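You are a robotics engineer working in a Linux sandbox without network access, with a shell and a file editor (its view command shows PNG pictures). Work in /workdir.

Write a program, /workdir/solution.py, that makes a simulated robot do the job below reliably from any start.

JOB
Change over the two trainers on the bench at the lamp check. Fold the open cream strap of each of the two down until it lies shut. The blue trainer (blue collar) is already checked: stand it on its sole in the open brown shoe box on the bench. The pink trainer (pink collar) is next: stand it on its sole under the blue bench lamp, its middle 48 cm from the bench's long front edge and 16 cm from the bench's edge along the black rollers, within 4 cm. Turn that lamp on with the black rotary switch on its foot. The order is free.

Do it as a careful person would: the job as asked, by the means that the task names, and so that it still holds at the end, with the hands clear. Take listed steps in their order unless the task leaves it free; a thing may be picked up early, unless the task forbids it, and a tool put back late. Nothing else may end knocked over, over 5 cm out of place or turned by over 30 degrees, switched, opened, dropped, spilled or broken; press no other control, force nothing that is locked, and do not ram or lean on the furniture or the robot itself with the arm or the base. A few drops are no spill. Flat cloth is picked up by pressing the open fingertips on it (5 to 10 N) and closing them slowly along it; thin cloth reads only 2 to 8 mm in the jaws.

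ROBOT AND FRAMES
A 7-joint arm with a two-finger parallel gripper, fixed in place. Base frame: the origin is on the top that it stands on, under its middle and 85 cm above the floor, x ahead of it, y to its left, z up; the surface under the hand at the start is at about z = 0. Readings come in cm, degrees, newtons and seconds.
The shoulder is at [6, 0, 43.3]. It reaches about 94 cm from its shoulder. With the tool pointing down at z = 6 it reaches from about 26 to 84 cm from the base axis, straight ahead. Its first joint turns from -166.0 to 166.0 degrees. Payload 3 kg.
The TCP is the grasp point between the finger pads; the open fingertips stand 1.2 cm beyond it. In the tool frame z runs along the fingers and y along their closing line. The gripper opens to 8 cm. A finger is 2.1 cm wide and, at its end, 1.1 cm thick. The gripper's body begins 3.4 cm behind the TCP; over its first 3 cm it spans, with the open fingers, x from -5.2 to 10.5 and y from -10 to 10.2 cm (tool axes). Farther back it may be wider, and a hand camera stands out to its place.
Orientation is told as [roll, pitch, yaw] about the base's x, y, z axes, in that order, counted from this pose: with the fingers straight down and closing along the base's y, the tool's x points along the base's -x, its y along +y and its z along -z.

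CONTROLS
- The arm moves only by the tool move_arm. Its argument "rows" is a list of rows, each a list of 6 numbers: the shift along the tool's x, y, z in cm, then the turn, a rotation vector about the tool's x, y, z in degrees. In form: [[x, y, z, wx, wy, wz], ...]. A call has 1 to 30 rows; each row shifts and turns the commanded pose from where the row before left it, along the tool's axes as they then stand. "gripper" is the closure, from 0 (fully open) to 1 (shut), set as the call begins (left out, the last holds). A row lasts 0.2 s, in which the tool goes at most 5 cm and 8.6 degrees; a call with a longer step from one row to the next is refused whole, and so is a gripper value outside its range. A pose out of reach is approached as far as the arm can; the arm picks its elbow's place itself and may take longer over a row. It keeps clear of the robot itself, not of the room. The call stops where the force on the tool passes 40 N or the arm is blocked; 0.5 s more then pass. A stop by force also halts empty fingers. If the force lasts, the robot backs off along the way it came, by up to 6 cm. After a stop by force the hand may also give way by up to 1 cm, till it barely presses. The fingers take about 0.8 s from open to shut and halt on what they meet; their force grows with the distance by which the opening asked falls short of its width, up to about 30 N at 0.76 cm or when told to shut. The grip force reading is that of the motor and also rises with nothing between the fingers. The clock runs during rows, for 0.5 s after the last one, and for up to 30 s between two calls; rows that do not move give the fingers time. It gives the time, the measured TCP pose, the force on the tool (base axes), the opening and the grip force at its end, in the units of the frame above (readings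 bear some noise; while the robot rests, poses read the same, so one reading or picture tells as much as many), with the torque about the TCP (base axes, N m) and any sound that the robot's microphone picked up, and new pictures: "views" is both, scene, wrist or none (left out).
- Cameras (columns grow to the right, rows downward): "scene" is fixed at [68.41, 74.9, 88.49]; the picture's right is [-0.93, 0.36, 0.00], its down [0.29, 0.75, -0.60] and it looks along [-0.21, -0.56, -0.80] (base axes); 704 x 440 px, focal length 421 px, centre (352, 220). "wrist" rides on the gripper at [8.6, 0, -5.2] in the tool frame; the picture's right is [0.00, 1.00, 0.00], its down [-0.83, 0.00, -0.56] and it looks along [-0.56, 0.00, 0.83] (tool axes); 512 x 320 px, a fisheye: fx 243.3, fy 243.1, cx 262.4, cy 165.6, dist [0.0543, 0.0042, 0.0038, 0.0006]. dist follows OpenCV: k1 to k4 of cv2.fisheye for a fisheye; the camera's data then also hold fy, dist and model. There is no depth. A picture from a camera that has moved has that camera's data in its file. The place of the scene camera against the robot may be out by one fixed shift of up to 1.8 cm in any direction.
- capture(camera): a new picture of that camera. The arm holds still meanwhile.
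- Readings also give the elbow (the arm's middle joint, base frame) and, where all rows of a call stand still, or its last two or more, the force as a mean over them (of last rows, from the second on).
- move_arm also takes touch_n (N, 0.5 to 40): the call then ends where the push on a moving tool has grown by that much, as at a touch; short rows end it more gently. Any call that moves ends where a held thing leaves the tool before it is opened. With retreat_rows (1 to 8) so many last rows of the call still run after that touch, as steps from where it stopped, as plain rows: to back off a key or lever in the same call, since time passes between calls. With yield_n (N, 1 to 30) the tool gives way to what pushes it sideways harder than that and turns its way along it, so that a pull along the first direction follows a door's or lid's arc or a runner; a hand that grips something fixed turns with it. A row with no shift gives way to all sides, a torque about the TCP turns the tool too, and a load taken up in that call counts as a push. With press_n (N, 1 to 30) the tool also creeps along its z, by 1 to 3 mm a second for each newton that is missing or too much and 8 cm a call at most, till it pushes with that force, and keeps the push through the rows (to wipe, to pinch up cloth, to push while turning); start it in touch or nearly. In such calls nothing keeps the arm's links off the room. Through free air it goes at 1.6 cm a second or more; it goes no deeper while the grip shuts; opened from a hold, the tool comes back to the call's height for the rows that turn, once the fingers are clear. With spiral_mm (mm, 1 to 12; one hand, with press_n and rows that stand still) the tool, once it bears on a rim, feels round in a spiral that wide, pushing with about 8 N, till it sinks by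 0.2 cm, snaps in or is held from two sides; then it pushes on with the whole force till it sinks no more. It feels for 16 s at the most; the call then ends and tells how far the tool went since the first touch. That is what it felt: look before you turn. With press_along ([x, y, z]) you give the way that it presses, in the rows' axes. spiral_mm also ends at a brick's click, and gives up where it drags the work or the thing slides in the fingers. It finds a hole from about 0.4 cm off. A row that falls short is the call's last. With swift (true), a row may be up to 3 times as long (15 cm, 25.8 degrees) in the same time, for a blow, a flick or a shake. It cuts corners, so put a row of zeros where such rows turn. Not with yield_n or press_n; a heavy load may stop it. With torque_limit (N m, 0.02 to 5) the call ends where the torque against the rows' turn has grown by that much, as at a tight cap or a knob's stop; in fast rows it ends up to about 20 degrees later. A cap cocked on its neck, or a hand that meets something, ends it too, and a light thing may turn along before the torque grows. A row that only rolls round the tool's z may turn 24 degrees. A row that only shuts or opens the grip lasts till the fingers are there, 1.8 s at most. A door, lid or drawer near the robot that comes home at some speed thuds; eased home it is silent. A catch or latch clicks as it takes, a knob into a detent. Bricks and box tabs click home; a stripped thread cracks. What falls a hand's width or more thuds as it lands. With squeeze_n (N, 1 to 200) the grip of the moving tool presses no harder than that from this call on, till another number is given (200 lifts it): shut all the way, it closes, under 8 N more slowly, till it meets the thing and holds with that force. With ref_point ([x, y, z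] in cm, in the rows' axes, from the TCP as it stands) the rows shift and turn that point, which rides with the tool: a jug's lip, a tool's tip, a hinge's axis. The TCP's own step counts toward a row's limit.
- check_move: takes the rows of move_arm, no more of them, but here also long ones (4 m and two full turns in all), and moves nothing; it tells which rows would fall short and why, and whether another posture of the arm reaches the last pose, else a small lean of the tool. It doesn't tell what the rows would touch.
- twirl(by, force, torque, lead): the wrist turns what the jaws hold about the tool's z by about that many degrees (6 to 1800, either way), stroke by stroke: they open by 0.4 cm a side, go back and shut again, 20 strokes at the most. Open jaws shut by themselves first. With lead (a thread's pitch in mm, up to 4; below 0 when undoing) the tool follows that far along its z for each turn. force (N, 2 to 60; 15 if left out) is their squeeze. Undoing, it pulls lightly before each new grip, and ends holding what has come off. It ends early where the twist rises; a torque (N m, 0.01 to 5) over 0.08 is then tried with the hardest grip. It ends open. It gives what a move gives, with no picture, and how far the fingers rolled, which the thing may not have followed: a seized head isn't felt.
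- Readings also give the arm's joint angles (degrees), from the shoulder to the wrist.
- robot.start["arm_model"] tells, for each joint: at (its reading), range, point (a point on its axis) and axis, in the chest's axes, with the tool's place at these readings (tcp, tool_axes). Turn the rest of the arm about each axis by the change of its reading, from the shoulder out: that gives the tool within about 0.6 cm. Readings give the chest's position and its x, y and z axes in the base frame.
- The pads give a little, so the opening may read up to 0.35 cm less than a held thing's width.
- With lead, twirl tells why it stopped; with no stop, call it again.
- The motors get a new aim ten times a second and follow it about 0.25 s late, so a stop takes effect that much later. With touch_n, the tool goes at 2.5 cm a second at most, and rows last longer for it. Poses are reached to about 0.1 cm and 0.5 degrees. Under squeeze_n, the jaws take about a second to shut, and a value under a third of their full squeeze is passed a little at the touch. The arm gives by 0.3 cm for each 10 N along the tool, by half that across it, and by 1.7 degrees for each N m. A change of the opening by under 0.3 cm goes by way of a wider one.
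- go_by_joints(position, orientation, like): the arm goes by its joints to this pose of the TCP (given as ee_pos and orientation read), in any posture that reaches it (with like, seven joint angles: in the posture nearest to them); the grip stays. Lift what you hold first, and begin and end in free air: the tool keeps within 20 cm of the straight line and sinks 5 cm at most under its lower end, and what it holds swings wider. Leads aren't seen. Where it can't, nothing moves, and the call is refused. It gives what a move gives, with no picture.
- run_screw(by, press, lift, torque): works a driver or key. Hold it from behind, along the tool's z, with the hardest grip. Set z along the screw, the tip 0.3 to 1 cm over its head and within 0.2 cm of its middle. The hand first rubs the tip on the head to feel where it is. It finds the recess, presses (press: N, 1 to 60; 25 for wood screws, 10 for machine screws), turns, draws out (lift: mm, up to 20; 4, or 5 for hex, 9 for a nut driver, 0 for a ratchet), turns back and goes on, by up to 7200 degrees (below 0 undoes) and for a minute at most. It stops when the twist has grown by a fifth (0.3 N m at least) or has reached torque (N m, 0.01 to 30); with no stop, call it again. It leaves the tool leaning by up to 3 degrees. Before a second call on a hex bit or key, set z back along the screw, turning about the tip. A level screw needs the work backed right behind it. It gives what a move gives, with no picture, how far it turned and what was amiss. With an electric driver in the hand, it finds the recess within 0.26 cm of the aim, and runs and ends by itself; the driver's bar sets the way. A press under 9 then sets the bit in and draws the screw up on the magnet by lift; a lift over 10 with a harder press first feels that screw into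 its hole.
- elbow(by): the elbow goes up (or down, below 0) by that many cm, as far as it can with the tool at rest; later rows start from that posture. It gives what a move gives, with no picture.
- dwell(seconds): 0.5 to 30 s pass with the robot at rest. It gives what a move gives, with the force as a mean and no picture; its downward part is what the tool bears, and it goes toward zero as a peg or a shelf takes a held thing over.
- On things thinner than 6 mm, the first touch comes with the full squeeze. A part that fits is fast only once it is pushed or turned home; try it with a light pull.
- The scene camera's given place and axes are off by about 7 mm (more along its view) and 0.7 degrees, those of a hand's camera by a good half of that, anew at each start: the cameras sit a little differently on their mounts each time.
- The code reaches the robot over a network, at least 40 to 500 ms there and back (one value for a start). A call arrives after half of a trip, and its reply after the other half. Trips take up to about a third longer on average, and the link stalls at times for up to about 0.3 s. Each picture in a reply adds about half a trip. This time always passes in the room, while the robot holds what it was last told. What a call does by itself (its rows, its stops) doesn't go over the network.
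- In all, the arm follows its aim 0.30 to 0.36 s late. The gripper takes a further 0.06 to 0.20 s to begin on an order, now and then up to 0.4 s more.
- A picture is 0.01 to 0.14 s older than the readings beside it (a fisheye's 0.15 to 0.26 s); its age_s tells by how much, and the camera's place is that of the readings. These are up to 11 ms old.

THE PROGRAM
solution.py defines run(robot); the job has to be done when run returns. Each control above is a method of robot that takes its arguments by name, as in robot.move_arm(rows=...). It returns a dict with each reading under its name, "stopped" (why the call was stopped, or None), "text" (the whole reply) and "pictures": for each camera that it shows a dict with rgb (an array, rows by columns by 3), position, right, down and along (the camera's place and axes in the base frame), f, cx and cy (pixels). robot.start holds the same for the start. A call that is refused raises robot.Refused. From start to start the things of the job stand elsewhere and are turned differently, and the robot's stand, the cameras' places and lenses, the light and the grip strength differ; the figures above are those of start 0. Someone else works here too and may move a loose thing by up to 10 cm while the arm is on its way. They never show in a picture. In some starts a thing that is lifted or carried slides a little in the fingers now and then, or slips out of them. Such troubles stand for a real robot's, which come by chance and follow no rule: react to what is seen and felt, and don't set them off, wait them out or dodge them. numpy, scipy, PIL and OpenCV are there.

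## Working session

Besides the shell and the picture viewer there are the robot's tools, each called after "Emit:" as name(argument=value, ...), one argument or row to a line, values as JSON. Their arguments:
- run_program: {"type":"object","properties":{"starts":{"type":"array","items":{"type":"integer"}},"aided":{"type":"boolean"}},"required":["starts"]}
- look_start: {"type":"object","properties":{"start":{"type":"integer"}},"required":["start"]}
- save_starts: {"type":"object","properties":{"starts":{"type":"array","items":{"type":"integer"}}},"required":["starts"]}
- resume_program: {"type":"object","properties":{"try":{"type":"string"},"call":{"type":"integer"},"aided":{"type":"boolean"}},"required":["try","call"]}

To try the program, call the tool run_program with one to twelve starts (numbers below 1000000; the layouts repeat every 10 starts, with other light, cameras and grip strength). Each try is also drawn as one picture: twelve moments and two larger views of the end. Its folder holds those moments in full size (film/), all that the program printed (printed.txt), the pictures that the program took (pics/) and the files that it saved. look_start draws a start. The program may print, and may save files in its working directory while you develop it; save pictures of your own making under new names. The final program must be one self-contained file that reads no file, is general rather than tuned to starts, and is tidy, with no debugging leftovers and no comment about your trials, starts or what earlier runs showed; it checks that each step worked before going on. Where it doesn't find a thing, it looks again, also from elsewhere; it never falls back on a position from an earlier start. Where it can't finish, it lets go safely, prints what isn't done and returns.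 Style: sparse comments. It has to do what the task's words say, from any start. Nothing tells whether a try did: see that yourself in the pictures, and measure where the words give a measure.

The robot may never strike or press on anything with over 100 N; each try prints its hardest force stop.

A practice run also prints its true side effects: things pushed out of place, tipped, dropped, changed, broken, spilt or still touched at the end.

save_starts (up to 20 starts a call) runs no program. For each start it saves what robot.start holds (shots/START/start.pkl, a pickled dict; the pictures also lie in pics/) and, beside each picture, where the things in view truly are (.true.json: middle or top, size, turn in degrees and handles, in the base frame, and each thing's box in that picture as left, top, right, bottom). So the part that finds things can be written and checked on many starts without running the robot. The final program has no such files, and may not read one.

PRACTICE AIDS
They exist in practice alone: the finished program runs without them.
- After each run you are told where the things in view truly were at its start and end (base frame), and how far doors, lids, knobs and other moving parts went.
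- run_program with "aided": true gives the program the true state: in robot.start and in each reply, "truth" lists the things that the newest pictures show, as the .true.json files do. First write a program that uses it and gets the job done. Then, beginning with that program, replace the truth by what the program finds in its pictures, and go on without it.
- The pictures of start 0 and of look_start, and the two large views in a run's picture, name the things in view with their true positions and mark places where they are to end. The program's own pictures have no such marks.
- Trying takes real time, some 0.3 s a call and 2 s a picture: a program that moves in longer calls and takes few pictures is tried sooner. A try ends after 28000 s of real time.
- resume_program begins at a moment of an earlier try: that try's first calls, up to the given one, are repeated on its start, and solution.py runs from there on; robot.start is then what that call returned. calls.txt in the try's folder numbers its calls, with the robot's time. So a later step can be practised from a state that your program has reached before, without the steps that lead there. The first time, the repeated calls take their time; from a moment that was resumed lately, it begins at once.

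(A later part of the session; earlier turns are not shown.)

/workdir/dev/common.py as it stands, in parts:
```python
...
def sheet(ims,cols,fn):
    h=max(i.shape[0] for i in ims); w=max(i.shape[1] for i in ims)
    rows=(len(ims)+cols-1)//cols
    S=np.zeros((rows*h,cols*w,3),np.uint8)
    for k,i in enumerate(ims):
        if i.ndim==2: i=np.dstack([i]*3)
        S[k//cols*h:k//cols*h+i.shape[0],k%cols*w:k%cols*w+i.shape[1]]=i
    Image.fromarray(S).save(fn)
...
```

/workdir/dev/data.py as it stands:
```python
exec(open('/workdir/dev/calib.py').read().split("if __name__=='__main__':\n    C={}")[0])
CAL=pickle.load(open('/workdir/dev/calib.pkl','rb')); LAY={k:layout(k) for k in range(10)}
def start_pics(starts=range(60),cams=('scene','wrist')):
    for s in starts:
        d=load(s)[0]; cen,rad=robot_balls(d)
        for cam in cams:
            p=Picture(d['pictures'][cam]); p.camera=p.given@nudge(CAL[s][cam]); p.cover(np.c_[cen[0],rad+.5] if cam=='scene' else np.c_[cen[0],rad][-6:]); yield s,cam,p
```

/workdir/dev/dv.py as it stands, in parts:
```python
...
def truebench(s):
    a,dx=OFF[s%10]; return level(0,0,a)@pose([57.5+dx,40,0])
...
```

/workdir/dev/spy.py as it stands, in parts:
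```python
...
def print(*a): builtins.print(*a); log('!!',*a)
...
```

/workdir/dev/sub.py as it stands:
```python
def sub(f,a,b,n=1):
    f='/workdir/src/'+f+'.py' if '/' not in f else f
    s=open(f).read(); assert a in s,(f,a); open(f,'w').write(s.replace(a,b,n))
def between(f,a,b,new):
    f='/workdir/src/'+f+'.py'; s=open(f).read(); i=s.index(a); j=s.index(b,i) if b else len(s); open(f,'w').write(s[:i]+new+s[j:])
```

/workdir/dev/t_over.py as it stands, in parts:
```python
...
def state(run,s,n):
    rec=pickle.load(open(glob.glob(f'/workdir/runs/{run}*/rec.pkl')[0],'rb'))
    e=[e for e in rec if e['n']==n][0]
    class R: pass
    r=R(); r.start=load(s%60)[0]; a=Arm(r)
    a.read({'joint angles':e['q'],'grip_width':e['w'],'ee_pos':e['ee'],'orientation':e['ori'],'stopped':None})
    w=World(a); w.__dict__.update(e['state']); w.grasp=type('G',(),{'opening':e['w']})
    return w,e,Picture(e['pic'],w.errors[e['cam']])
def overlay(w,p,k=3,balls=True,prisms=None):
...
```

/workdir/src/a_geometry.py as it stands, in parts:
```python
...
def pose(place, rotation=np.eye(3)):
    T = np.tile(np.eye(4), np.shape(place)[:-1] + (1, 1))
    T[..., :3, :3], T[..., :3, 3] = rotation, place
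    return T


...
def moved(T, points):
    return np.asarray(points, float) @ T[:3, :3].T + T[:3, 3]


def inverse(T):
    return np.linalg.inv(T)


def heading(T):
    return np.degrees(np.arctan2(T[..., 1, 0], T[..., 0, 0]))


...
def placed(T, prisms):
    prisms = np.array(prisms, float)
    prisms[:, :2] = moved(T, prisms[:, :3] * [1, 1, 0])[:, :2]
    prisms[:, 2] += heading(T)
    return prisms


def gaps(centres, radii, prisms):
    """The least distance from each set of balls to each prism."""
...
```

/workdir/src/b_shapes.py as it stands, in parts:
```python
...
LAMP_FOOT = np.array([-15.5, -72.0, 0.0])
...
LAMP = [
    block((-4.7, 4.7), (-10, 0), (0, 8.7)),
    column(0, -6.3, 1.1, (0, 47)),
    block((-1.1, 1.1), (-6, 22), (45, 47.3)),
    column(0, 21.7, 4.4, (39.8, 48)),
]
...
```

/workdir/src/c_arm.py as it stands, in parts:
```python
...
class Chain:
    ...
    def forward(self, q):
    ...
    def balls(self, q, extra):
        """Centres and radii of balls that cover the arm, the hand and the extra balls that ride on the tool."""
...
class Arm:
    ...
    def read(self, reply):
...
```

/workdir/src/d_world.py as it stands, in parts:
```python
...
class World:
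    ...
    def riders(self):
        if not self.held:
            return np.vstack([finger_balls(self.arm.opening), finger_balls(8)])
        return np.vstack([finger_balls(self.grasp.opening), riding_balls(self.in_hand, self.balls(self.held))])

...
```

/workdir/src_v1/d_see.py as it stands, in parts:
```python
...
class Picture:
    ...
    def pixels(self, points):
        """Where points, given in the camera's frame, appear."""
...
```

View /workdir/start0/pics/000_scene.png

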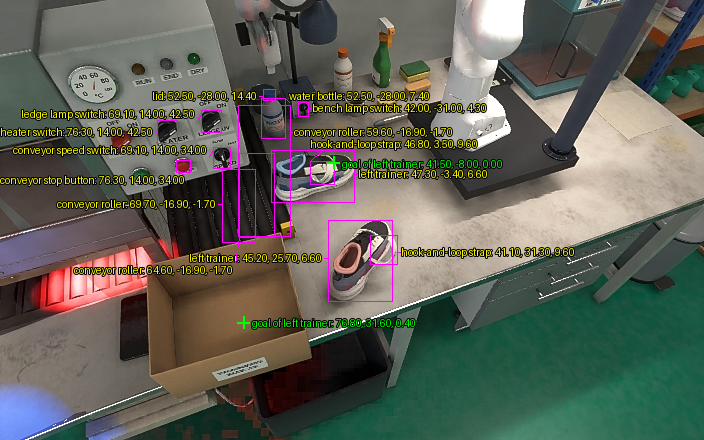

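```bash
cd /workdir; dev/lg 025_start28 220 | sed -n '57,135p' | grep -v "^  look"
```

```text
   58 98.7 move n1 [-14.1  -8.1  21.7] F[0.2, -0.9, -0.5] w7.99  
   59 102.1 go_b n0 [-18.7  -6.3  28. ] F[-0.9, 0.2, -0.3] w7.99  
   60 104.2 go_b n0 [-17.2 -24.5  12.5] F[-0.5, 1.1, 0.5] w7.99  
   61 105.8 go_b n0 [-15.4 -34.2   6.1] F[0.0, -0.2, -0.4] w7.99  
   62 107.6 go_b n0 [-13.4 -47.8   4.7] F[0.2, 0.7, -1.0] w7.99  
   63 109.4 go_b n0 [-13.  -61.7   9.6] F[0.0, 0.3, -0.1] w7.99  
   66 114.5 move n19 [-13.5 -65.5   4.6] F[0.6, -0.8, 0.4] w7.99  
   67 116.0 move n4 [-13.9 -65.6   4.5] F[0.4, 0.0, -0.8] w7.99  
   68 117.6 move n4 [-14.2 -65.4   4.6] F[1.9, 1.7, 0.3] w7.99  
   69 119.3 move n5 [-14.7 -65.4   4.7] F[1.6, 2.8, 6.1] w7.99  
   70 120.9 move n4 [-15.  -65.5   4.5] F[4.5, 4.6, 3.4] w7.98 click 
   71 122.8 move n6 [-14.9 -65.7   6.9] F[-0.2, -0.3, 0.4] w7.99  
   72 124.2 move n3 [-13.6 -61.4   9.6] F[-0.1, -0.6, -0.4] w7.99  
CHECK_LAMP
   73 127.3 go_b n0 [-13.  -51.3   6.2] F[-0.3, 0.5, 1.1] w7.99  
   74 129.2 go_b n0 [-14.5 -42.5   7.3] F[-0.5, 0.2, -0.3] w7.99  
   75 130.9 go_b n0 [-15.4 -37.9  12.3] F[-0.2, -0.3, -0.2] w7.99  
   76 132.6 go_b n0 [-13.3 -37.6  20.1] F[0.1, -0.9, 0.1] w7.99  
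REACH_FOR pink lamp
   79 139.5 go_b n0 [ -8.6 -23.1  18.8] F[0.0, 0.3, -0.4] w7.99  
   80 141.5 go_b n0 [-8.9 -7.2 18. ] F[-0.2, 0.6, 0.4] w7.99  
  grasp (array([-1.9,  0. , 13. ]), array([ 0.3,  0.3, -0.9]), (0.6, 2.6)) cpu5
PICK pink
   83 143.3 move n1 [-8.9 -7.2 18. ] F[0.2, -0.3, -0.1] w5.49  
   84 146.5 move n12 [-9. -7. 13.] F[0.4, 0.8, 0.9] w5.49  
   85 147.8 move n1 [-9.1 -7.  13. ] F[-1.0, -0.5, 0.5] w1.64  
   86 149.4 move n4 [-9.1 -7.1 14.4] F[0.1, -0.4, -2.2] w1.6  
SET_DOWN lamp
   89 152.3 go_b n0 [-12.  -29.6  16. ] F[0.2, 0.3, -2.7] w1.61  
   90 153.8 go_b n0 [-13.7 -45.7  16.6] F[0.4, -0.4, -2.2] w1.6  the arm was blocked (hand on something outside); the commanded pose is now the measured on
!! the arm was stopped on its way
SET_DOWN lamp
   93 155.8 go_b n0 [-14.1 -45.9  16.4] F[-1.1, 0.8, -2.3] w1.6  the arm was blocked (hand on something outside); the commanded pose is now the measured on
!! the arm was stopped on its way
SET_DOWN lamp
   96 157.7 go_b n0 [-14.2 -46.7  16.5] F[0.2, 0.6, -1.8] w1.6  
   99 159.2 move n1 [-14.2 -46.6  16.6] F[0.3, 0.0, -1.9] w1.6  
   100 161.7 move n11 [-14.1 -47.   13. ] F[0.7, 0.7, -1.6] w1.6  s 10: touch 
   101 163.0 move n1 [-14.1 -47.   13. ] F[-0.9, 1.1, 0.3] w5.5  
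   102 164.3 move n3 [-14.2 -47.   15.5] F[0.0, -0.5, -0.1] w5.5  s 3: the arm was blocked; the commanded pose is now the measured one
FIND pink
   103 168.0 go_b n0 [-17.4 -41.3  19.4] F[0.0, 0.4, -1.2] w5.5  
   104 169.7 go_b n0 [-18.6 -38.1  25.1] F[0.0, 0.0, 0.5] w5.5  
INSPECT
FIND blue
   107 172.9 go_b n0 [-13.8 -33.9  24.2] F[-0.5, 0.2, -0.5] w5.5  
   108 175.1 go_b n0 [  0.5 -10.5  30.4] F[-0.2, 0.0, 0.5] w5.5  
   109 176.6 go_b n0 [ 8.9 -9.7 27.1] F[-0.6, -0.9, -0.1] w5.5  
FIND pink
   112 181.9 go_b n0 [ -4.6 -11.3  28.5] F[0.7, 0.1, -0.2] w5.5  
   113 183.6 go_b n0 [-13.5 -38.3  25.1] F[-0.1, -0.6, 0.0] w5.5  
cpu 34.453478757
```

```bash
cd /workdir; cat dev/t_hit.py; cat dev/t_over.py; ls runs/025_start28 runs/025_start28/pics | head -70; sed -n '86,104p' runs/025_start28/calls.txt | cut -c1-400
```

```text
exec(open('/workdir/dev/data.py').read())
run,s=sys.argv[1],int(sys.argv[2]); ns=list(map(int,sys.argv[3:]))
rec=pickle.load(open(glob.glob(f'/workdir/runs/{run}*/rec.pkl')[0],'rb'))
class R: pass
r=R(); r.start=load(s%60)[0]; a=Arm(r); ims=[]
for e in rec:
    if e['n'] not in ns: continue
    a.read({'joint angles':e['q'],'grip_width':e['w'],'ee_pos':e['ee'],'orientation':e['ori'],'stopped':None})
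    w=World(a); w.__dict__.update(e['state']); w.grasp=type('G',(),{'opening':e['w']})
    ims.append(cv2.resize(label(e['pic']['rgb'],e['n']),(880,550)))
    if e['cam']!='scene': continue
    pr=w.obstacles(); c,rad=a.chain.balls(a.q[None],w.riders())
    print(e['n'],'q',a.q,'clear',a.chain.clearance(a.q[None],pr,w.riders()),'bench err',apart(w.bench,truebench(s)).round(1))
    for k in range(len(rad)):
        g=np.array([gaps(c[:,k:k+1],rad[k:k+1],[p])[0] for p in pr])
        if g.min()<3.5: print('  ball',k,moved(inverse(w.bench),c[0,k]),rad[k],'gap %.1f'%g.min(),'prism',g.argmin())
sheet(ims,2,'/workdir/viz/hit.png')
exec(open('/workdir/dev/data.py').read())
def state(run,s,n):
    rec=pickle.load(open(glob.glob(f'/workdir/runs/{run}*/rec.pkl')[0],'rb'))
    e=[e for e in rec if e['n']==n][0]
    class R: pass
    r=R(); r.start=load(s%60)[0]; a=Arm(r)
    a.read({'joint angles':e['q'],'grip_width':e['w'],'ee_pos':e['ee'],'orientation':e['ori'],'stopped':None})
    w=World(a); w.__dict__.update(e['state']); w.grasp=type('G',(),{'opening':e['w']})
    return w,e,Picture(e['pic'],w.errors[e['cam']])
def overlay(w,p,k=3,balls=True,prisms=None):
    im=cv2.resize(np.clip(p.data['rgb']*1.2,0,255).astype(np.uint8),None,fx=k,fy=k,interpolation=cv2.INTER_CUBIC)
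    px=lambda P:((p.pixels(moved(inverse(p.camera),P))+.5)*k).astype(np.int32)
    c,r=w.arm.chain.balls(w.arm.q[None],w.riders())
    if balls:
      for cc,rr in zip(c[0],r):
        d=moved(inverse(p.camera),cc)
        if rr>1.3: cv2.circle(im,px(cc).tolist(),int(k*p.data['f']*rr/d[2]),(0,255,0),1,cv2.LINE_AA)
    for cx,cy,yaw,hx,hy,ro,lo,hi in placed(w.poses['lamp'],LAMP) if prisms is None else prisms:
        t=np.radians(np.arange(0,360,15)+7); xy=np.c_[np.sign(np.cos(t))*hx+ro*np.cos(t),np.sign(np.sin(t))*hy+ro*np.sin(t)]
        for z in(lo,hi): cv2.polylines(im,[px(moved(level(cx,cy,yaw),np.c_[xy,np.full(len(t),z)]))],True,(255,0,0),1,cv2.LINE_AA)
    return im
if __name__=='__main__':
    ims=[]
    for run,s,n in(('019_start21',21,79),('019_start21',21,91),('019_start21',21,23),('019_start20',20,25)):
        w,e,p=state(run,s,n); im=overlay(w,p); c=p.pixels(moved(inverse(p.camera)@w.bench,[-18,-58,32]))*3
        x,y=int(np.clip(c[0]-400,0,2112-800)),int(np.clip(c[1]-300,0,1320-700)); ims.append(im[y:y+700,x:x+800])
    sheet(ims,2,'/workdir/viz/a.png')
    w,e,p=state('019_start21',21,75); ch=w.arm.chain
    for q0,tcp in((w.arm.q,[-16.2,-66.1,5.9]),(np.array([5.1,29.3,15.4,141.6,-110.9,31.4,55.3]),[-15,-65.8,4.7]),(np.array([-13.9,32.8,30.9,142.6,-125.1,34.5,66.6]),[-16.3,-65.7,4.1])):
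        T=w.arm.pose.copy(); T[:3,3]=moved(w.bench,tcp); q=ch.solve(T[None],q0[None],8)[0]; pr=w.obstacles(); c,rad=ch.balls(q,w.riders()); print(q)
        for k in range(12):
            g=np.array([gaps(c[:,k:k+1],rad[k:k+1],[p_])[0] for p_ in pr]); print('  ball',k,moved(inverse(w.bench),c[0,k]),rad[k],'gap %.1f'%g.min(),'prism',g.argmin())
runs/025_start28:
calls.txt
film
film.png
log.txt
pics
printed.txt
rec.pkl
solution.py

runs/025_start28/pics:
000_scene.json
000_scene.png
000_wrist.json
000_wrist.png
001_scene.json
001_scene.png
002_wrist.json
002_wrist.png
004_scene.json
004_scene.png
005_wrist.json
005_wrist.png
009_scene.json
009_scene.png
010_wrist.json
010_wrist.png
018_scene.json
018_scene.png
019_wrist.json
019_wrist.png
024_scene.json
024_scene.png
025_wrist.json
025_wrist.png
030_scene.json
030_scene.png
031_wrist.json
031_wrist.png
037_scene.json
037_scene.png
038_wrist.json
038_wrist.png
045_scene.json
045_scene.png
046_wrist.json
046_wrist.png
055_scene.json
055_scene.png
056_wrist.json
056_wrist.png
058_scene.json
058_scene.png
059_wrist.json
059_wrist.png
066_scene.json
066_scene.png
067_wrist.json
067_wrist.png
076_scene.json
076_scene.png
077_wrist.json
077_wrist.png
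092_scene.json
092_scene.png
093_wrist.json
093_wrist.png
097_scene.json
097_scene.png
098_wrist.json
86 149.4 s move_arm
87 149.4 s capture
88 149.7 s capture
89 152.3 s go_by_joints
90 153.8 s go_by_joints
91 153.9 s capture
92 154.1 s capture
93 155.8 s go_by_joints
94 155.9 s capture
95 156.1 s capture
96 157.7 s go_by_joints
97 157.7 s capture
98 157.9 s capture
99 159.2 s move_arm
100 161.7 s move_arm
101 163.0 s move_arm
102 164.3 s move_arm
103 168.0 s go_by_joints
104 169.7 s go_by_joints
```

```bash
cd /workdir; python dev/t_hit.py 025_start28 28 91 92 94 97 98; grep -h "blocked" runs/025_start28/log.txt | cut -c1-300
```

```text
91 q [  92.3   24.6  -41.7  140.9   -6.3   30.1 -108.8] clear [[31.37 32.39 11.72 17.32  7.58 12.48 14.58 22.99 13.41 19.26 10.84 17.42 23.31  5.89  1.24 23.16 23.8  23.24 27.29 13.9  33.46 13.9  35.75 16.07 12.45  4.82 21.08 22.41 17.75]] bench err 0.5
  ball 15 [-18.47 -42.38  41.49] 2.5 gap 1.2 prism 14
  ball 16 [-21.4  -43.6   40.17] 2.5 gap 1.5 prism 14
  ball 17 [-21.02 -44.6   36.95] 2.5 gap 1.6 prism 14
  ball 18 [-17.28 -43.19  36.27] 2.8 gap 1.6 prism 14
  ball 19 [-14.98 -40.61  41.46] 2.8 gap 2.5 prism 14
94 q [  91.6   24.8  -41.   140.8   -7.4   31.1 -106.1] clear [[31.21 32.56 12.03 17.23  7.74 12.83 14.37 22.95 13.1  19.02 10.46 17.29 23.24  5.99  1.23 23.51 24.15 23.45 27.5  14.1  33.68 14.1  36.02 15.99 12.55  4.7  21.02 22.14 17.67]] bench err 0.5
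  ball 15 [-18.32 -42.35  41.29] 2.5 gap 1.2 prism 14
  ball 16 [-21.27 -43.61  40.05] 2.5 gap 1.4 prism 14
  ball 17 [-20.96 -44.64  36.83] 2.5 gap 1.7 prism 14
  ball 18 [-17.25 -43.2   36.04] 2.8 gap 1.8 prism 14
  ball 19 [-14.86 -40.53  41.15] 2.8 gap 2.6 prism 14
97 q [  96.2   26.9  -45.7  140.7   -3.3   31.7 -107.1] clear [[30.47 32.4  11.86 17.15  7.81 13.9  13.79 22.27 12.32 18.22  9.96 16.61 22.63  5.99  1.26 24.68 25.24 24.38 28.33 15.07 34.09 15.07 36.5  16.44 11.42  4.94 21.6  22.01 18.08]] bench err 0.5
  ball 15 [-18.45 -42.35  41.3 ] 2.5 gap 1.3 prism 14
  ball 16 [-21.46 -43.47  40.06] 2.5 gap 1.6 prism 14
  ball 17 [-21.18 -44.6   36.87] 2.5 gap 1.7 prism 14
  ball 18 [-17.38 -43.4   36.1 ] 2.8 gap 1.7 prism 14
  ball 19 [-14.88 -40.76  41.16] 2.8 gap 2.3 prism 14
   90 153.8 go_b n0 [-13.7 -45.7  16.6] F[0.4, -0.4, -2.2] w1.6  the arm was blocked (hand on something outside); the commanded pose is now the measured on
   93 155.8 go_b n0 [-14.1 -45.9  16.4] F[-1.1, 0.8, -2.3] w1.6  the arm was blocked (hand on something outside); the commanded pose is now the measured on
   102 164.3 move n3 [-14.2 -47.   15.5] F[0.0, -0.5, -0.1] w5.5  stopped in row 3: the arm was blocked; the commanded pose is now the measured one
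```

View /workdir/viz/hit.png

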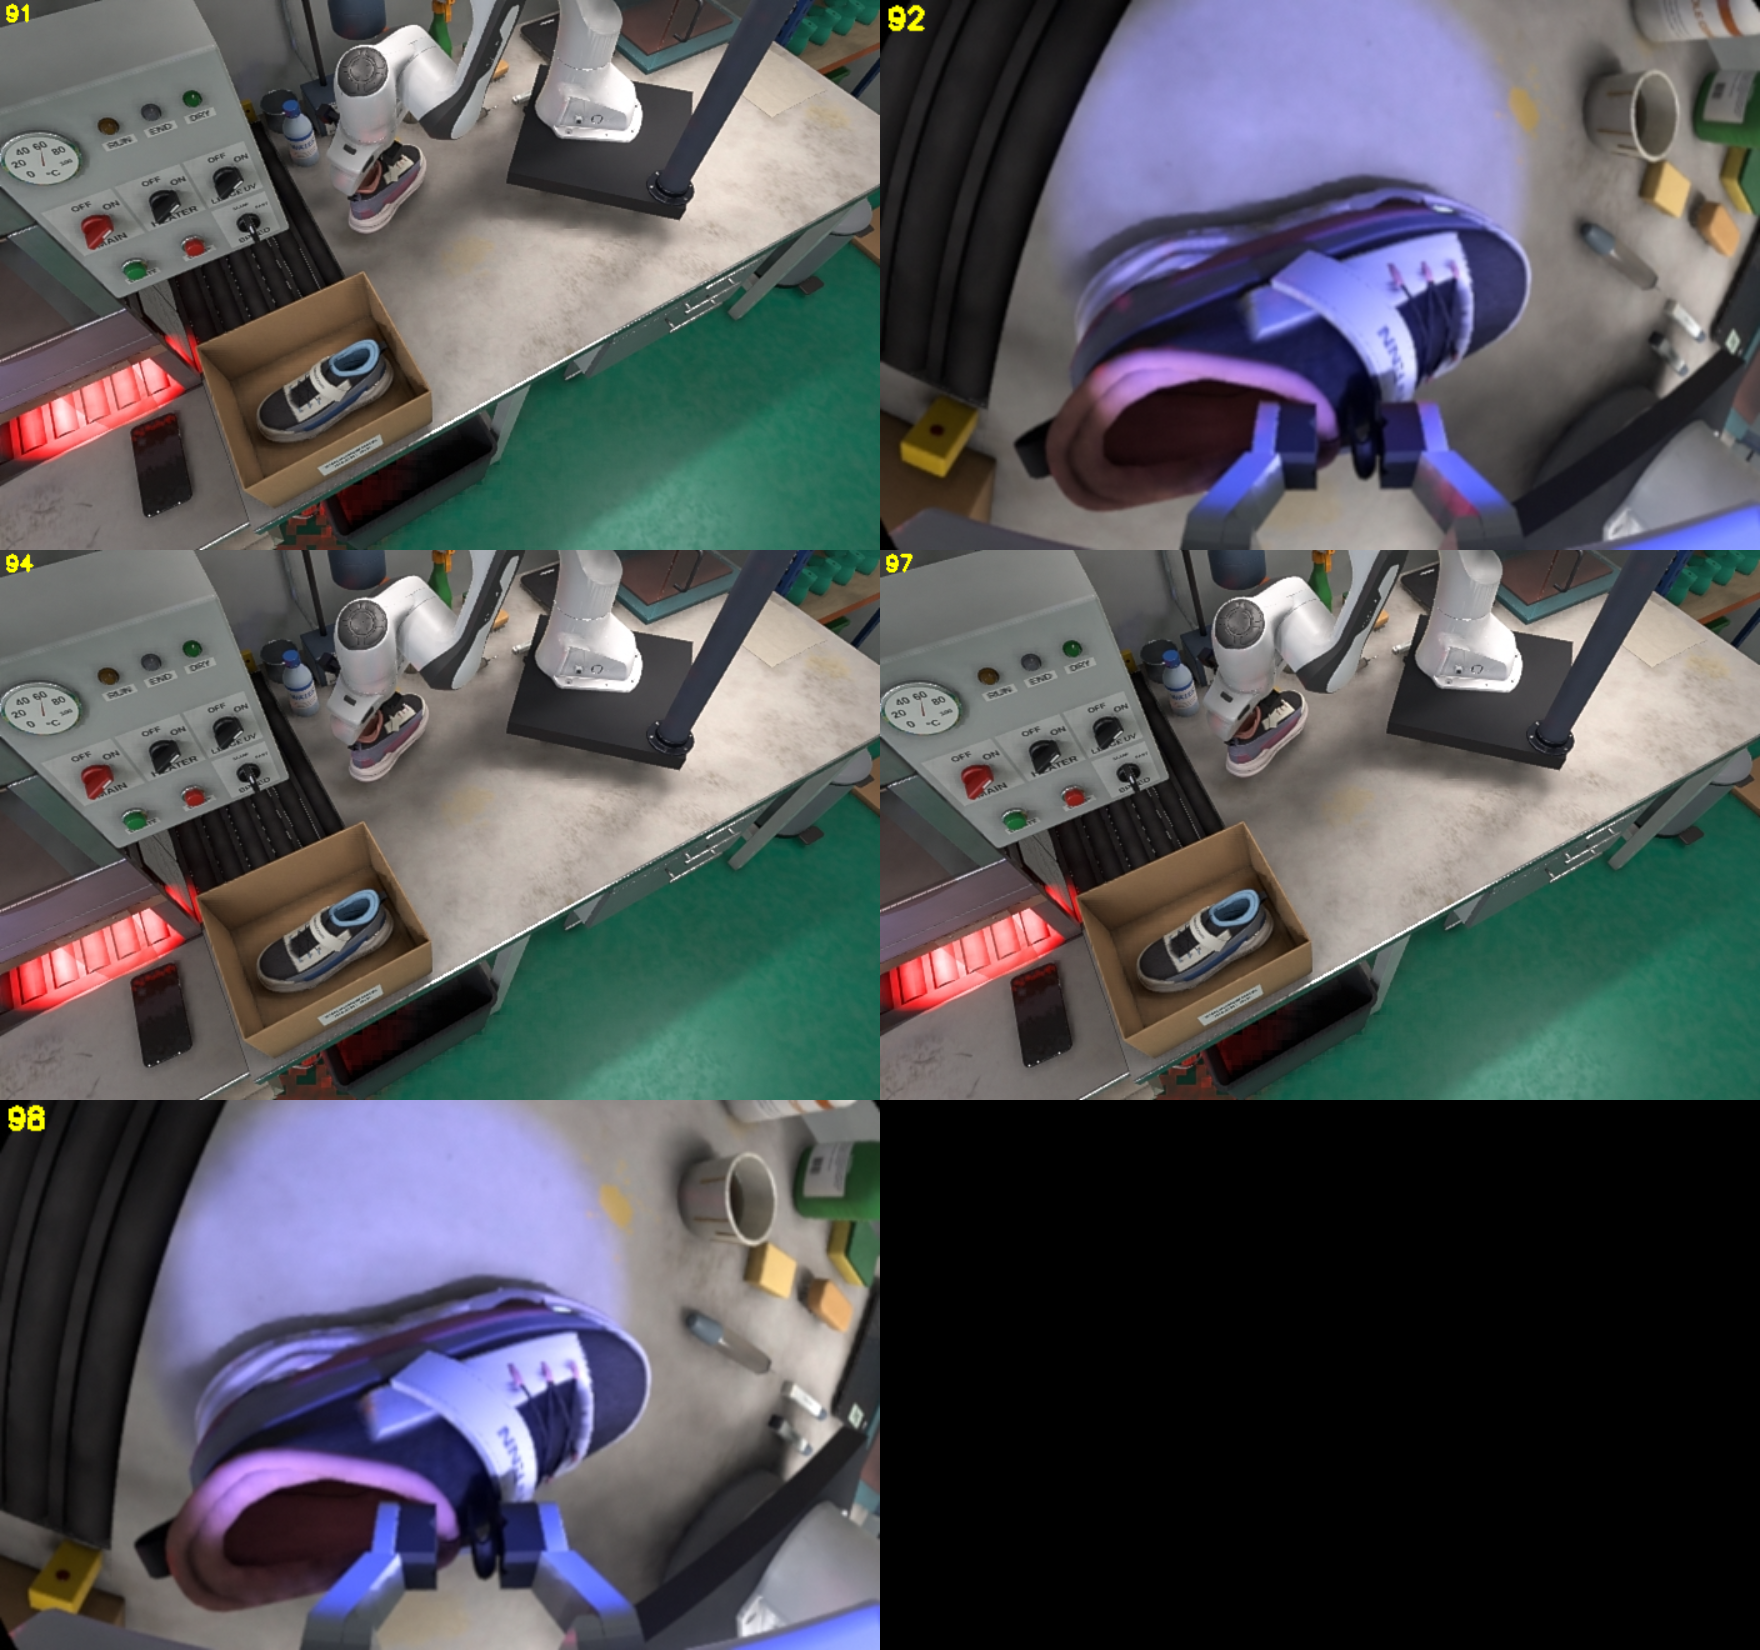

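```bash
cd /workdir; cat > dev/t_hit2.py <<'E'
exec(open('/workdir/dev/t_over.py').read().split("if __name__=='__main__':\n    ims")[0])
ims=[]
for n in(91,94,97):
    w,e,p=state('025_start28',28,n); B=truebench(28); print('bench err',(inverse(B)@w.bench)[:3,3],heading(inverse(B)@w.bench),'lamp',(inverse(B)@w.poses['lamp'])[:3,3],heading(inverse(B)@w.poses['lamp']), 'shade',moved(inverse(B)@w.poses['lamp'],[0,21.7,0]))
    ch=w.arm.chain; tcp,tool=ch.forward(w.arm.q[None])[:2]; print('fk err',tcp[0]-w.arm.pose[:3,3])
    pr=placed(B@pose(LAMP_FOOT),LAMP); c,rad=ch.balls(w.arm.q[None],w.riders())
    for k in range(len(rad)):
        g=gaps(c[:,k:k+1],rad[k:k+1],pr)[0]
        if g.min()<3: print('  ball',k,moved(inverse(B),c[0,k]),rad[k],'gap %.1f'%g.min(),'prism',g.argmin())
    im=overlay(w,p,5); c=p.pixels(moved(inverse(p.camera)@w.bench,[-18,-48,38]))*5
    x,y=int(np.clip(c[0]-400,0,3520-800)),int(np.clip(c[1]-300,0,2200-700)); ims.append(im[y:y+700,x:x+800])
    if n==91: ims.append(overlay(w,p,5,False,np.zeros((0,8)))[y:y+700,x:x+800])
sheet(ims[:2],2,'/workdir/viz/a.png')
E
python dev/t_hit2.py
```

```text
bench err [ 0.44 -0.15  0.  ] -0.18621528140768465 lamp [-15.8 -72.    0. ] 0.4042658316987768 shade [-15.96 -50.3    0.  ]
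fk err [0.   0.03 0.01]
  ball 15 [-18.17 -42.47  41.49] 2.5 gap 1.4 prism 3
  ball 16 [-21.11 -43.68  40.17] 2.5 gap 1.8 prism 3
  ball 17 [-20.73 -44.67  36.95] 2.5 gap 1.8 prism 3
  ball 18 [-16.98 -43.28  36.27] 2.8 gap 1.7 prism 3
  ball 19 [-14.67 -40.7   41.46] 2.8 gap 2.4 prism 3
bench err [ 0.44 -0.15  0.  ] -0.18621528140768465 lamp [-15.8 -72.    0. ] 0.4042658316987768 shade [-15.96 -50.3    0.  ]
fk err [-0.08  0.01 -0.05]
  ball 15 [-18.02 -42.43  41.29] 2.5 gap 1.4 prism 3
  ball 16 [-20.98 -43.69  40.05] 2.5 gap 1.7 prism 3
  ball 17 [-20.67 -44.71  36.83] 2.5 gap 1.9 prism 3
  ball 18 [-16.96 -43.29  36.04] 2.8 gap 1.9 prism 3
  ball 19 [-14.55 -40.63  41.15] 2.8 gap 2.5 prism 3
bench err [ 0.44 -0.15  0.  ] -0.18621528140768465 lamp [-15.8 -72.    0. ] 0.4042658316987768 shade [-15.96 -50.3    0.  ]
fk err [-0.02 -0.01  0.01]
  ball 15 [-18.15 -42.44  41.3 ] 2.5 gap 1.4 prism 3
  ball 16 [-21.17 -43.55  40.06] 2.5 gap 1.9 prism 3
  ball 17 [-20.89 -44.67  36.87] 2.5 gap 2.0 prism 3
  ball 18 [-17.09 -43.49  36.1 ] 2.8 gap 1.7 prism 3
  ball 19 [-14.58 -40.85  41.16] 2.8 gap 2.3 prism 3
```

View /workdir/viz/a.png

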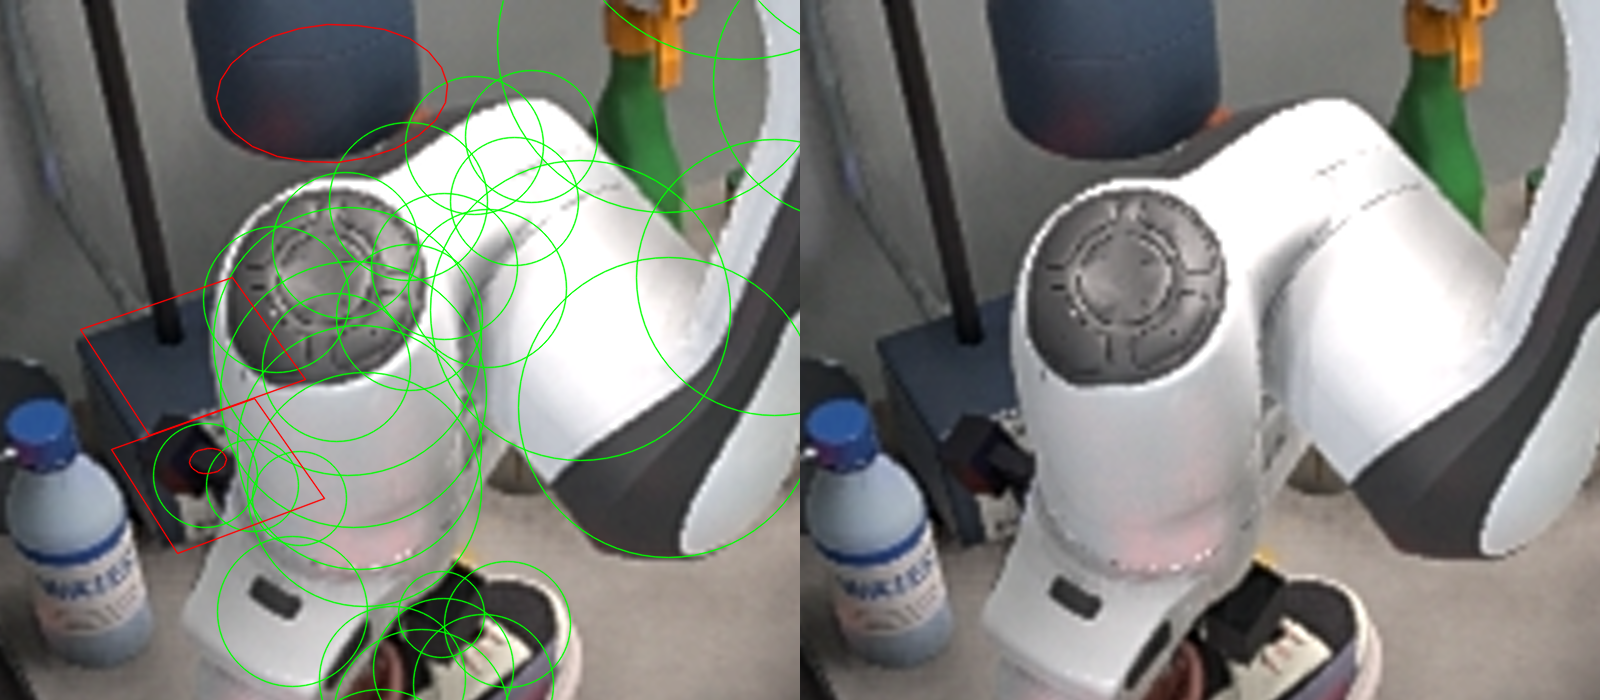

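```bash
cd /workdir; python - <<'E'
exec(open('dev/sub.py').read())
between('b_shapes','WRIST_BALLS = ','\n\ndef resting','''WRIST_BALLS = np.array([[0, 0, -3.4, 3], [0, -3, -3.6, 2.5], [-2.8, -1, -3.6, 2.5], [-2, 2.3, -3.6, 2.5], [2, 2, -3, 2.8],
                        [3.2, -1, -3, 2.8], [3.7, -4, -2.8, 2.8], [3.7, -4, 1.5, 2.8], [7.3, -6.2, -1.7, 2.5],
                        [7.3, -6.2, 1.7, 2.5], [10.4, -6.2, -1.6, 2.5], [10.4, -6.2, 1.6, 2.5]])
''')
E
python dev/t_hit2.py | grep ball; grep -n "11:" src/*.py;  dev/lg 025_start27 230 | sed -n '20,150p'
```

```text
  ball 15 [-18.58 -43.32  38.64] 3.0 gap 0.4 prism 3
  ball 16 [-18.17 -42.47  41.49] 2.5 gap 1.4 prism 3
  ball 17 [-21.11 -43.68  40.17] 2.5 gap 1.8 prism 3
  ball 18 [-20.73 -44.67  36.95] 2.5 gap 1.8 prism 3
  ball 19 [-16.98 -43.28  36.27] 2.8 gap 1.7 prism 3
  ball 20 [-15.47 -42.02  38.83] 2.8 gap 1.2 prism 3
  ball 21 [-14.67 -40.7   41.46] 2.8 gap 2.4 prism 3
  ball 15 [-18.49 -43.32  38.45] 3.0 gap 0.5 prism 3
  ball 16 [-18.02 -42.43  41.29] 2.5 gap 1.4 prism 3
  ball 17 [-20.98 -43.69  40.05] 2.5 gap 1.7 prism 3
  ball 18 [-20.67 -44.71  36.83] 2.5 gap 1.9 prism 3
  ball 19 [-16.96 -43.29  36.04] 2.8 gap 1.9 prism 3
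  ball 20 [-15.39 -41.98  38.55] 2.8 gap 1.3 prism 3
  ball 21 [-14.55 -40.63  41.15] 2.8 gap 2.5 prism 3
  ball 15 [-18.65 -43.37  38.49] 3.0 gap 0.5 prism 3
  ball 16 [-18.15 -42.44  41.3 ] 2.5 gap 1.4 prism 3
  ball 17 [-21.17 -43.55  40.06] 2.5 gap 1.9 prism 3
  ball 18 [-20.89 -44.67  36.87] 2.5 gap 2.0 prism 3
  ball 19 [-17.09 -43.49  36.1 ] 2.8 gap 1.7 prism 3
  ball 20 [-15.47 -42.22  38.59] 2.8 gap 1.1 prism 3
  ball 21 [-14.58 -40.85  41.16] 2.8 gap 2.3 prism 3
src/c_arm.py:68:        outer, outer_radii = centres[:, 11:], radii[11:]
REACH_FOR blue box
  grasp None cpu0
REACH_FOR blue aside
   22 41.6 go_b n0 [-0.8 -2.6 26. ] F[-0.4, 0.8, -0.2] w0.0  
   23 43.4 go_b n0 [-11.3 -30.8  16.7] F[-0.4, -0.4, 0.3] w0.0  
   24 45.0 go_b n0 [-10.9 -45.6  18.1] F[0.2, 0.1, 0.5] w0.0  
  look | blue wrist [-12.3 -44.4  -0. ] 146 t0 s0.66 E0.2/-0/t0 | pink wrist [-17.7 -16.7   0. ] -18 t0 s0.39 E0.2/-1/t0 | box scene [ 17.2 -10.2  -0. ] 14 t0 s0.44
  grasp (array([-1.9,  0. , 13.1]), array([ 0.2,  0.5, -0.8]), (0.6, 2.6)) cpu4
PICK blue
   27 47.0 move n1 [-10.9 -45.6  18.1] F[-0.6, -0.6, 0.7] w5.48  
   28 50.1 move n11 [-10.8 -45.6  12.9] F[-0.2, 0.1, 0.8] w5.48  
   29 51.6 move n1 [-10.8 -45.6  12.9] F[0.5, 1.1, 0.5] w1.61  
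   30 53.5 move n5 [-10.8 -45.4  14.6] F[-0.2, -0.5, -3.2] w1.6  
  look | blue HELD [-12.5 -44.1   1.7] 149 t0 E0.2/1/t1 | pink scene [-17.7 -16.7   0. ] -18 t0 s0.29 E0.2/-1/t0 | box scene [ 17.2 -10.2  -0. ] 14 t0 s0.44
SET_DOWN aside
   33 55.9 go_b n0 [-12.3 -35.2  16.9] F[-0.3, -0.2, -2.3] w1.6  
  look | blue HELD [-14.  -33.9   4. ] 151 t1 E0.2/1/t1 | pink wrist [-17.7 -16.6   0. ] -19 t0 s0.56 E0.2/-1/t0 | box scene [ 17.2 -10.2  -0. ] 14 t0 s0.46
   36 57.6 move n1 [-12.3 -35.3  16.9] F[-0.1, -0.5, -2.1] w1.6  
   37 60.5 move n12 [-12.2 -35.1  12.9] F[-0.1, 0.2, -2.0] w1.58  s 11: touch 
   38 61.9 move n1 [-12.2 -35.1  12.9] F[0.1, -0.8, 0.4] w5.48  
   39 63.3 move n3 [-12.3 -35.1  16.9] F[-1.1, 0.3, 0.1] w5.48  
FIND blue
   40 65.1 go_b n0 [-10.2 -30.1  27.1] F[-0.1, -0.8, 0.3] w5.48  
  look | blue wrist [-13.9 -34.   -0. ] 149 t0 s0.71 E0.2/-1/t0 | pink wrist [-17.7 -16.7   0. ] -18 t0 s0.53 E0.2/-0/t0 | box scene [ 17.2 -10.2  -0. ] 14 t0 s0.47
FIND box
   43 69.3 go_b n0 [-14.3 -17.8  34.3] F[-0.5, 0.0, -0.7] w5.48  
   44 71.0 go_b n0 [-9.7 -9.4 35.3] F[0.0, 0.2, 0.4] w5.48  
   45 72.7 go_b n0 [-7.2  0.2 36. ] F[0.3, -0.2, 0.1] w5.48  
   46 74.5 go_b n0 [13.6 -6.5 27.1] F[-0.6, -0.4, 0.2] w5.48  
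  look | blue wrist [-14.  -33.9  -0. ] 150 t0 s0.61 E0.1/0/t0 | pink wrist [-17.8 -16.8   0. ] -17 t0 s0.59 E0.1/-0/t0 | box wrist [ 17.2 -10.2   0. ] 14 t0 s0.51 E0.0/-0/t0
REACH_FOR blue box
   49 79.5 go_b n0 [-7.1  0.2 36. ] F[-0.3, 0.0, 0.4] w5.48  
   50 82.3 go_b n0 [ -3.3 -15.7  22.4] F[0.9, -0.2, 0.5] w5.48  
   51 84.2 go_b n0 [ -4.7 -39.3  15.2] F[-0.1, 0.0, -0.1] w5.48  
  look | blue wrist [-13.9 -34.2  -0. ] 150 t0 s0.57 E0.4/1/t0 | pink scene [-17.8 -16.8   0. ] -17 t0 s0.41 E0.1/-0/t0 | box scene [ 17.2 -10.2   0. ] 14 t0 s0.41
  grasp (array([-6.8,  0. ,  8.7]), array([ 0.,  0., -1.]), (4.8, 6.6)) cpu2
PICK blue
   54 86.3 move n1 [ -4.7 -39.3  15.2] F[-0.2, 0.0, 0.2] w7.98  
   55 90.5 move n17 [ -7.9 -37.6   8.7] F[0.3, -0.1, -0.4] w7.98  
   56 92.6 move n1 [ -7.9 -37.6   8.7] F[0.7, -0.9, -0.2] w5.53  
   57 94.2 move n4 [ -8.1 -37.4  10.2] F[-0.2, 0.0, -1.5] w5.5  
  look | blue HELD [-13.4 -34.1   0.9] 150 t7 E0.2/0/t7 | pink scene [-17.8 -16.8   0. ] -17 t0 s0.41 E0.1/-0/t0 | box scene [ 17.2 -10.2   0. ] 14 t0 s0.43
SET_DOWN box
   60 97.0 go_b n0 [ -7.3 -35.8  11.4] F[0.0, 0.0, -1.4] w5.5  
   61 98.8 go_b n0 [ -6.8 -34.3  12.7] F[0.5, -0.4, -1.8] w5.5  
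   62 100.6 go_b n0 [ -6.4 -32.7  14. ] F[-0.5, 0.2, -1.5] w5.5  
   63 103.3 go_b n0 [ -2.5 -11.5  26.9] F[-0.4, 0.4, -2.0] w5.49  
   64 105.9 go_b n0 [ 1.4 -9.2 27.9] F[-0.7, -0.3, -2.4] w5.49  
   65 107.6 go_b n0 [ 5.2 -7.5 29. ] F[1.2, 0.1, -2.1] w5.49  
   66 109.2 go_b n0 [ 10.2 -11.3  25.9] F[0.1, 0.3, -2.1] w5.49  
  look | blue HELD [ 17.3 -11.3  17. ] 2 t3 E0.6/1/t8 | pink scene [-17.8 -16.8   0. ] -17 t0 s0.41 E0.1/-0/t0 | box wrist [ 17.2 -10.2   0. ] 13 t0 s0.34
   69 110.9 move n1 [  9.9 -11.3  25.9] F[-0.7, -0.7, -2.6] w5.49  
   70 117.8 move n30 [  9.8 -11.1  11.5] F[1.5, 0.7, 0.6] w5.49  
   71 119.2 move n8 [  9.8 -11.1  10.7] F[-0.9, 0.3, -1.2] w5.49  s 4: touch 
   72 123.1 move n16 [  9.9 -11.5  25.9] F[-0.3, 0.2, -0.9] w5.45  
!! the blue trainer met something on its way down
  look | blue HELD [ 17.2 -11.1  16.8] 2 t3 E0.6/1/t9 | pink scene [-17.8 -16.8   0. ] -17 t0 s0.41 E0.1/-0/t0 | box wrist [ 16.8 -10.8   0. ] 12 t0 s0.35
SET_DOWN here
SET_DOWN box
SET_DOWN aside
   75 126.8 go_b n0 [ -6.2 -15.9  27.5] F[-0.5, 0.2, -2.4] w5.45  
   76 128.8 go_b n0 [-24.6 -24.   24.8] F[1.1, -0.2, -2.3] w5.45  
   77 130.5 go_b n0 [ -7.5 -25.9  26.2] F[-0.7, 0.3, -1.8] w5.45  
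   78 132.5 go_b n0 [ -6.  -31.2  12.8] F[0.2, 0.2, -2.9] w5.45  
  look | blue HELD [ -9.7 -38.    4.1] -120 t2 E0.5/2/t5 | pink wrist [-17.7 -16.6   0. ] -19 t0 s0.46 E0.3/-2/t0 | box scene [ 16.8 -10.8   0. ] 12 t0 s0.41
   81 134.2 move n1 [ -6.1 -31.4  12.7] F[0.1, 0.6, -2.3] w5.45  
   82 137.1 move n11 [ -6.2 -31.3   8.6] F[0.0, -0.1, -0.6] w5.45  s 11: touch 
   83 138.2 move n1 [ -6.1 -31.4   8.7] F[0.1, 0.2, -0.2] w7.97  
   84 139.6 move n3 [ -6.1 -31.4  12.7] F[0.9, 0.2, 0.2] w7.97  
FIND blue
   85 141.4 go_b n0 [ -8.7 -32.9  27.2] F[0.2, 1.1, -0.1] w7.97  
  look | blue wrist [ -9.9 -37.8  -0. ] -122 t0 s0.71 E0.2/-1/t0 | pink wrist [-17.7 -16.7   0. ] -18 t0 s0.46 E0.2/-1/t0 | box scene [ 16.8 -10.8   0. ] 12 t0 s0.42 E0.1/0/t0
FIND box
   88 146.0 go_b n0 [-14.4 -17.7  34.3] F[1.0, 0.5, 0.3] w7.97  
   89 147.9 go_b n0 [ -4.8 -14.5  31.9] F[0.2, -0.3, 1.1] w7.97  
   90 149.8 go_b n0 [  4.  -11.9  29.5] F[-0.4, -0.3, -0.2] w7.97  
   91 151.7 go_b n0 [11.7 -9.4 27.2] F[-0.3, 0.0, 0.0] w7.97  
  look | blue wrist [-10.  -37.9  -0. ] -122 t0 s0.48 E0.1/-1/t0 | pink wrist [-18.  -16.8   0. ] -18 t0 s0.51 E0.2/-1/t0 | box wrist [ 16.7 -10.8   0. ] 12 t0 s0.51 E0.1/0/t0
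REACH_FOR blue box
   94 156.7 go_b n0 [ 5.4 -1.6 25.4] F[-0.6, 0.1, -1.3] w7.97  
   95 158.7 go_b n0 [ -0.7 -11.2  20.8] F[-1.2, 0.5, 0.4] w7.97  
   96 160.6 go_b n0 [ -9.4 -19.9  17.4] F[0.4, -0.4, 0.1] w7.97  
   97 161.9 go_b n0 [ -4.2 -28.8  15.2] F[0.0, -0.3, 1.2] w7.97  
  look | blue wrist [ -9.8 -37.8  -0. ] -122 t0 s0.58 E0.3/-1/t0 | pink wrist [-17.7 -16.8   0. ] -19 t0 s0.55 E0.2/-1/t0 | box scene [ 16.7 -10.8   0. ] 12 t0 s0.43
  grasp (array([-6.8,  0. ,  8.7]), array([ 0.,  0., -1.]), (4.8, 6.6)) cpu3
PICK blue
   100 163.7 move n1 [ -4.2 -28.8  15.2] F[-0.7, -0.1, 0.0] w7.97  
   101 167.8 move n17 [ -6.3 -32.    8.8] F[-0.4, -0.3, 0.0] w7.97  
   102 169.9 move n1 [ -6.2 -32.    8.8] F[-0.6, 0.3, 0.6] w5.56  
   103 171.5 move n4 [ -6.3 -32.   10.2] F[-0.5, 0.0, -2.4] w5.56  
  look | blue HELD [ -9.6 -37.4   0.9] -121 t5 E0.3/-0/t7 | pink wrist [-17.7 -16.9   0. ] -19 t0 s0.57 E0.1/-1/t0 | box scene [ 16.7 -10.8   0. ] 12 t0 s0.43
SET_DOWN box
   106 173.9 go_b n0 [ -4.8 -35.6  11.3] F[-0.1, 0.1, -3.1] w5.56  
   107 175.8 go_b n0 [ -5.4 -24.   20.1] F[0.1, -1.1, -2.9] w5.56  
   108 177.7 go_b n0 [-10.6 -12.8  28.9] F[0.2, 0.2, -1.6] w5.56  
   109 180.1 go_b n0 [  9.8 -11.8  26.1] F[-0.2, 0.9, -2.7] w5.56  
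  look | blue HELD [ 16.2 -11.9  16.9] -0 t6 E0.5/-0/t9 | pink scene [-17.7 -16.9   0. ] -19 t0 s0.44 E0.1/-1/t0 | box wrist [ 16.7 -10.8   0. ] 12 t0 s0.34
   112 182.1 move n2 [  9.4 -11.7  25.9] F[-0.2, -0.5, -2.8] w5.56  
   113 188.8 move n30 [  9.5 -11.7  11.1] F[0.4, 1.6, 2.7] w5.56  
   114 190.1 move n7 [  9.4 -11.7  10.5] F[-0.1, 1.0, -1.6] w5.56  s 3: touch 
   115 194.1 move n16 [  9.7 -11.9  25.9] F[0.9, 0.7, -1.3] w5.56  
!! the blue trainer met something on its way down
  look | blue HELD [ 17.3 -12.   17.7] -0 t2 E0.7/0/t3 | pink scene [-17.7 -16.9   0. ] -19 t0 s0.44 E0.1/-1/t0 | box wrist [ 16.1 -11.3   0. ] 10 t0 s0.37
SET_DOWN here
   118 196.4 go_b n0 [  7.7 -11.5  27.8] F[0.7, 0.4, -1.6] w5.56  
   119 198.1 go_b n0 [  9.9 -12.   10. ] F[-1.4, 0.2, -2.2] w5.56  
  look | blue HELD [ 17.3 -12.1   1.5] 0 t1 E0.6/1/t5 | pink scene [-17.7 -16.9   0. ] -19 t0 s0.44 E0.1/-1/t0 | box scene [ 16.1 -11.3   0. ] 10 t0 s0.46
   122 199.8 move n1 [  9.8 -12.1  10. ] F[-0.2, -0.2, -0.4] w5.56  
   123 201.2 move n6 [  9.9 -12.    9.4] F[0.3, 0.3, -2.0] w5.55  s 4: touch 
   124 202.6 move n1 [  9.8 -12.    9.5] F[0.5, 0.1, 0.6] w7.95  
   125 204.0 move n3 [  9.9 -12.1  13.3] F[0.2, -0.5, -0.2] w7.95  
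FIND blue
   126 205.9 go_b n0 [11.9 -9.6 19.6] F[0.3, 0.1, 0.1] w7.95  
   127 207.6 go_b n0 [13.5 -8.4 27.1] F[-0.1, 0.2, -0.5] w7.95  
  look | blue wrist [ 16.9 -11.7   0. ] -0 t0 s0.73 E0.4/-0/t0 | pink wrist [-17.9 -16.7   0. ] -19 t0 s0.46 E0.1/-2/t0 | box wrist [ 15.8 -11.4   0. ] 10 t0 s0.49
FOLD pink
   130 213.1 go_b n0 [ 6.7 -9.4 25.9] F[-0.6, 0.1, -0.3] w7.95  
   131 215.0 go_b n0 [ -0.4 -12.1  24.8] F[-0.8, 0.3, 0.0] w7.95  
   132 216.9 go_b n0 [ -8.2 -16.   23.5] F[0.7, 0.3, -0.2] w7.95  
   133 218.7 go_b n0 [-16.5 -20.9  22. ] F[0.6, 0.3, -0.8] w7.95  
  look | blue scene [ 16.9 -11.7   0. ] -0 t0 s0.27 E0.4/-0/t0 | pink wrist [-17.7 -16.8   0. ] -18 t0 s0.67 E0.1/-1/t0 | box wrist [ 15.9 -11.3   0. ] 11 t0 s0.31
   136 221.2 move n4 [-21.4 -28.2  16.8] F[0.2, -0.2, 0.6] w0.02  
   137 224.6 move n13 [-21.2 -27.9  10.5] F[-0.6, 0.9, 0.5] w0.02  
   138 226.6 move n30 [-20.6 -26.2  10.8] F[-0.2, -0.4, 1.0] w0.02  s 7: touch 
   139 228.6 move n6 [-16.5 -20.9  22.1] F[0.2, -0.6, -0.2] w0.02  
  look | blue scene [ 16.9 -11.7   0. ] -0 t0 s0.27 E0.4/-0/t0 | pink wrist [-17.9 -16.4   0. ] -20 t0 s0.68 E0.1/-0/t0 | box wrist [ 15.9 -11.3   0. ] 11 t0 s0.39
!! the strap of the pink trainer did not shut
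  look | blue scene [ 16.9 -11.7   0. ] -0 t0 s0.27 E0.4/-0/t0 | pink wrist [-17.9 -16.4   0. ] -20 t0 s0.68 E0.1/-1/t0 | box wrist [ 15.9 -11.3   0. ] 11 t0 s0.40
FOLD pink
   144 232.8 go_b n0 [-16.7 -20.5  21.9] F[0.7, -0.8, 0.9] w0.02  
  look | blue scene [ 16.9 -11.7   0. ] -0 t0 s0.27 E0.4/-0/t0 | pink wrist [-17.9 -16.4   0. ] -20 t0 s0.67 E0.1/-1/t0 | box wrist [ 15.9 -11.4   0. ] 11 t0 s0.38
```

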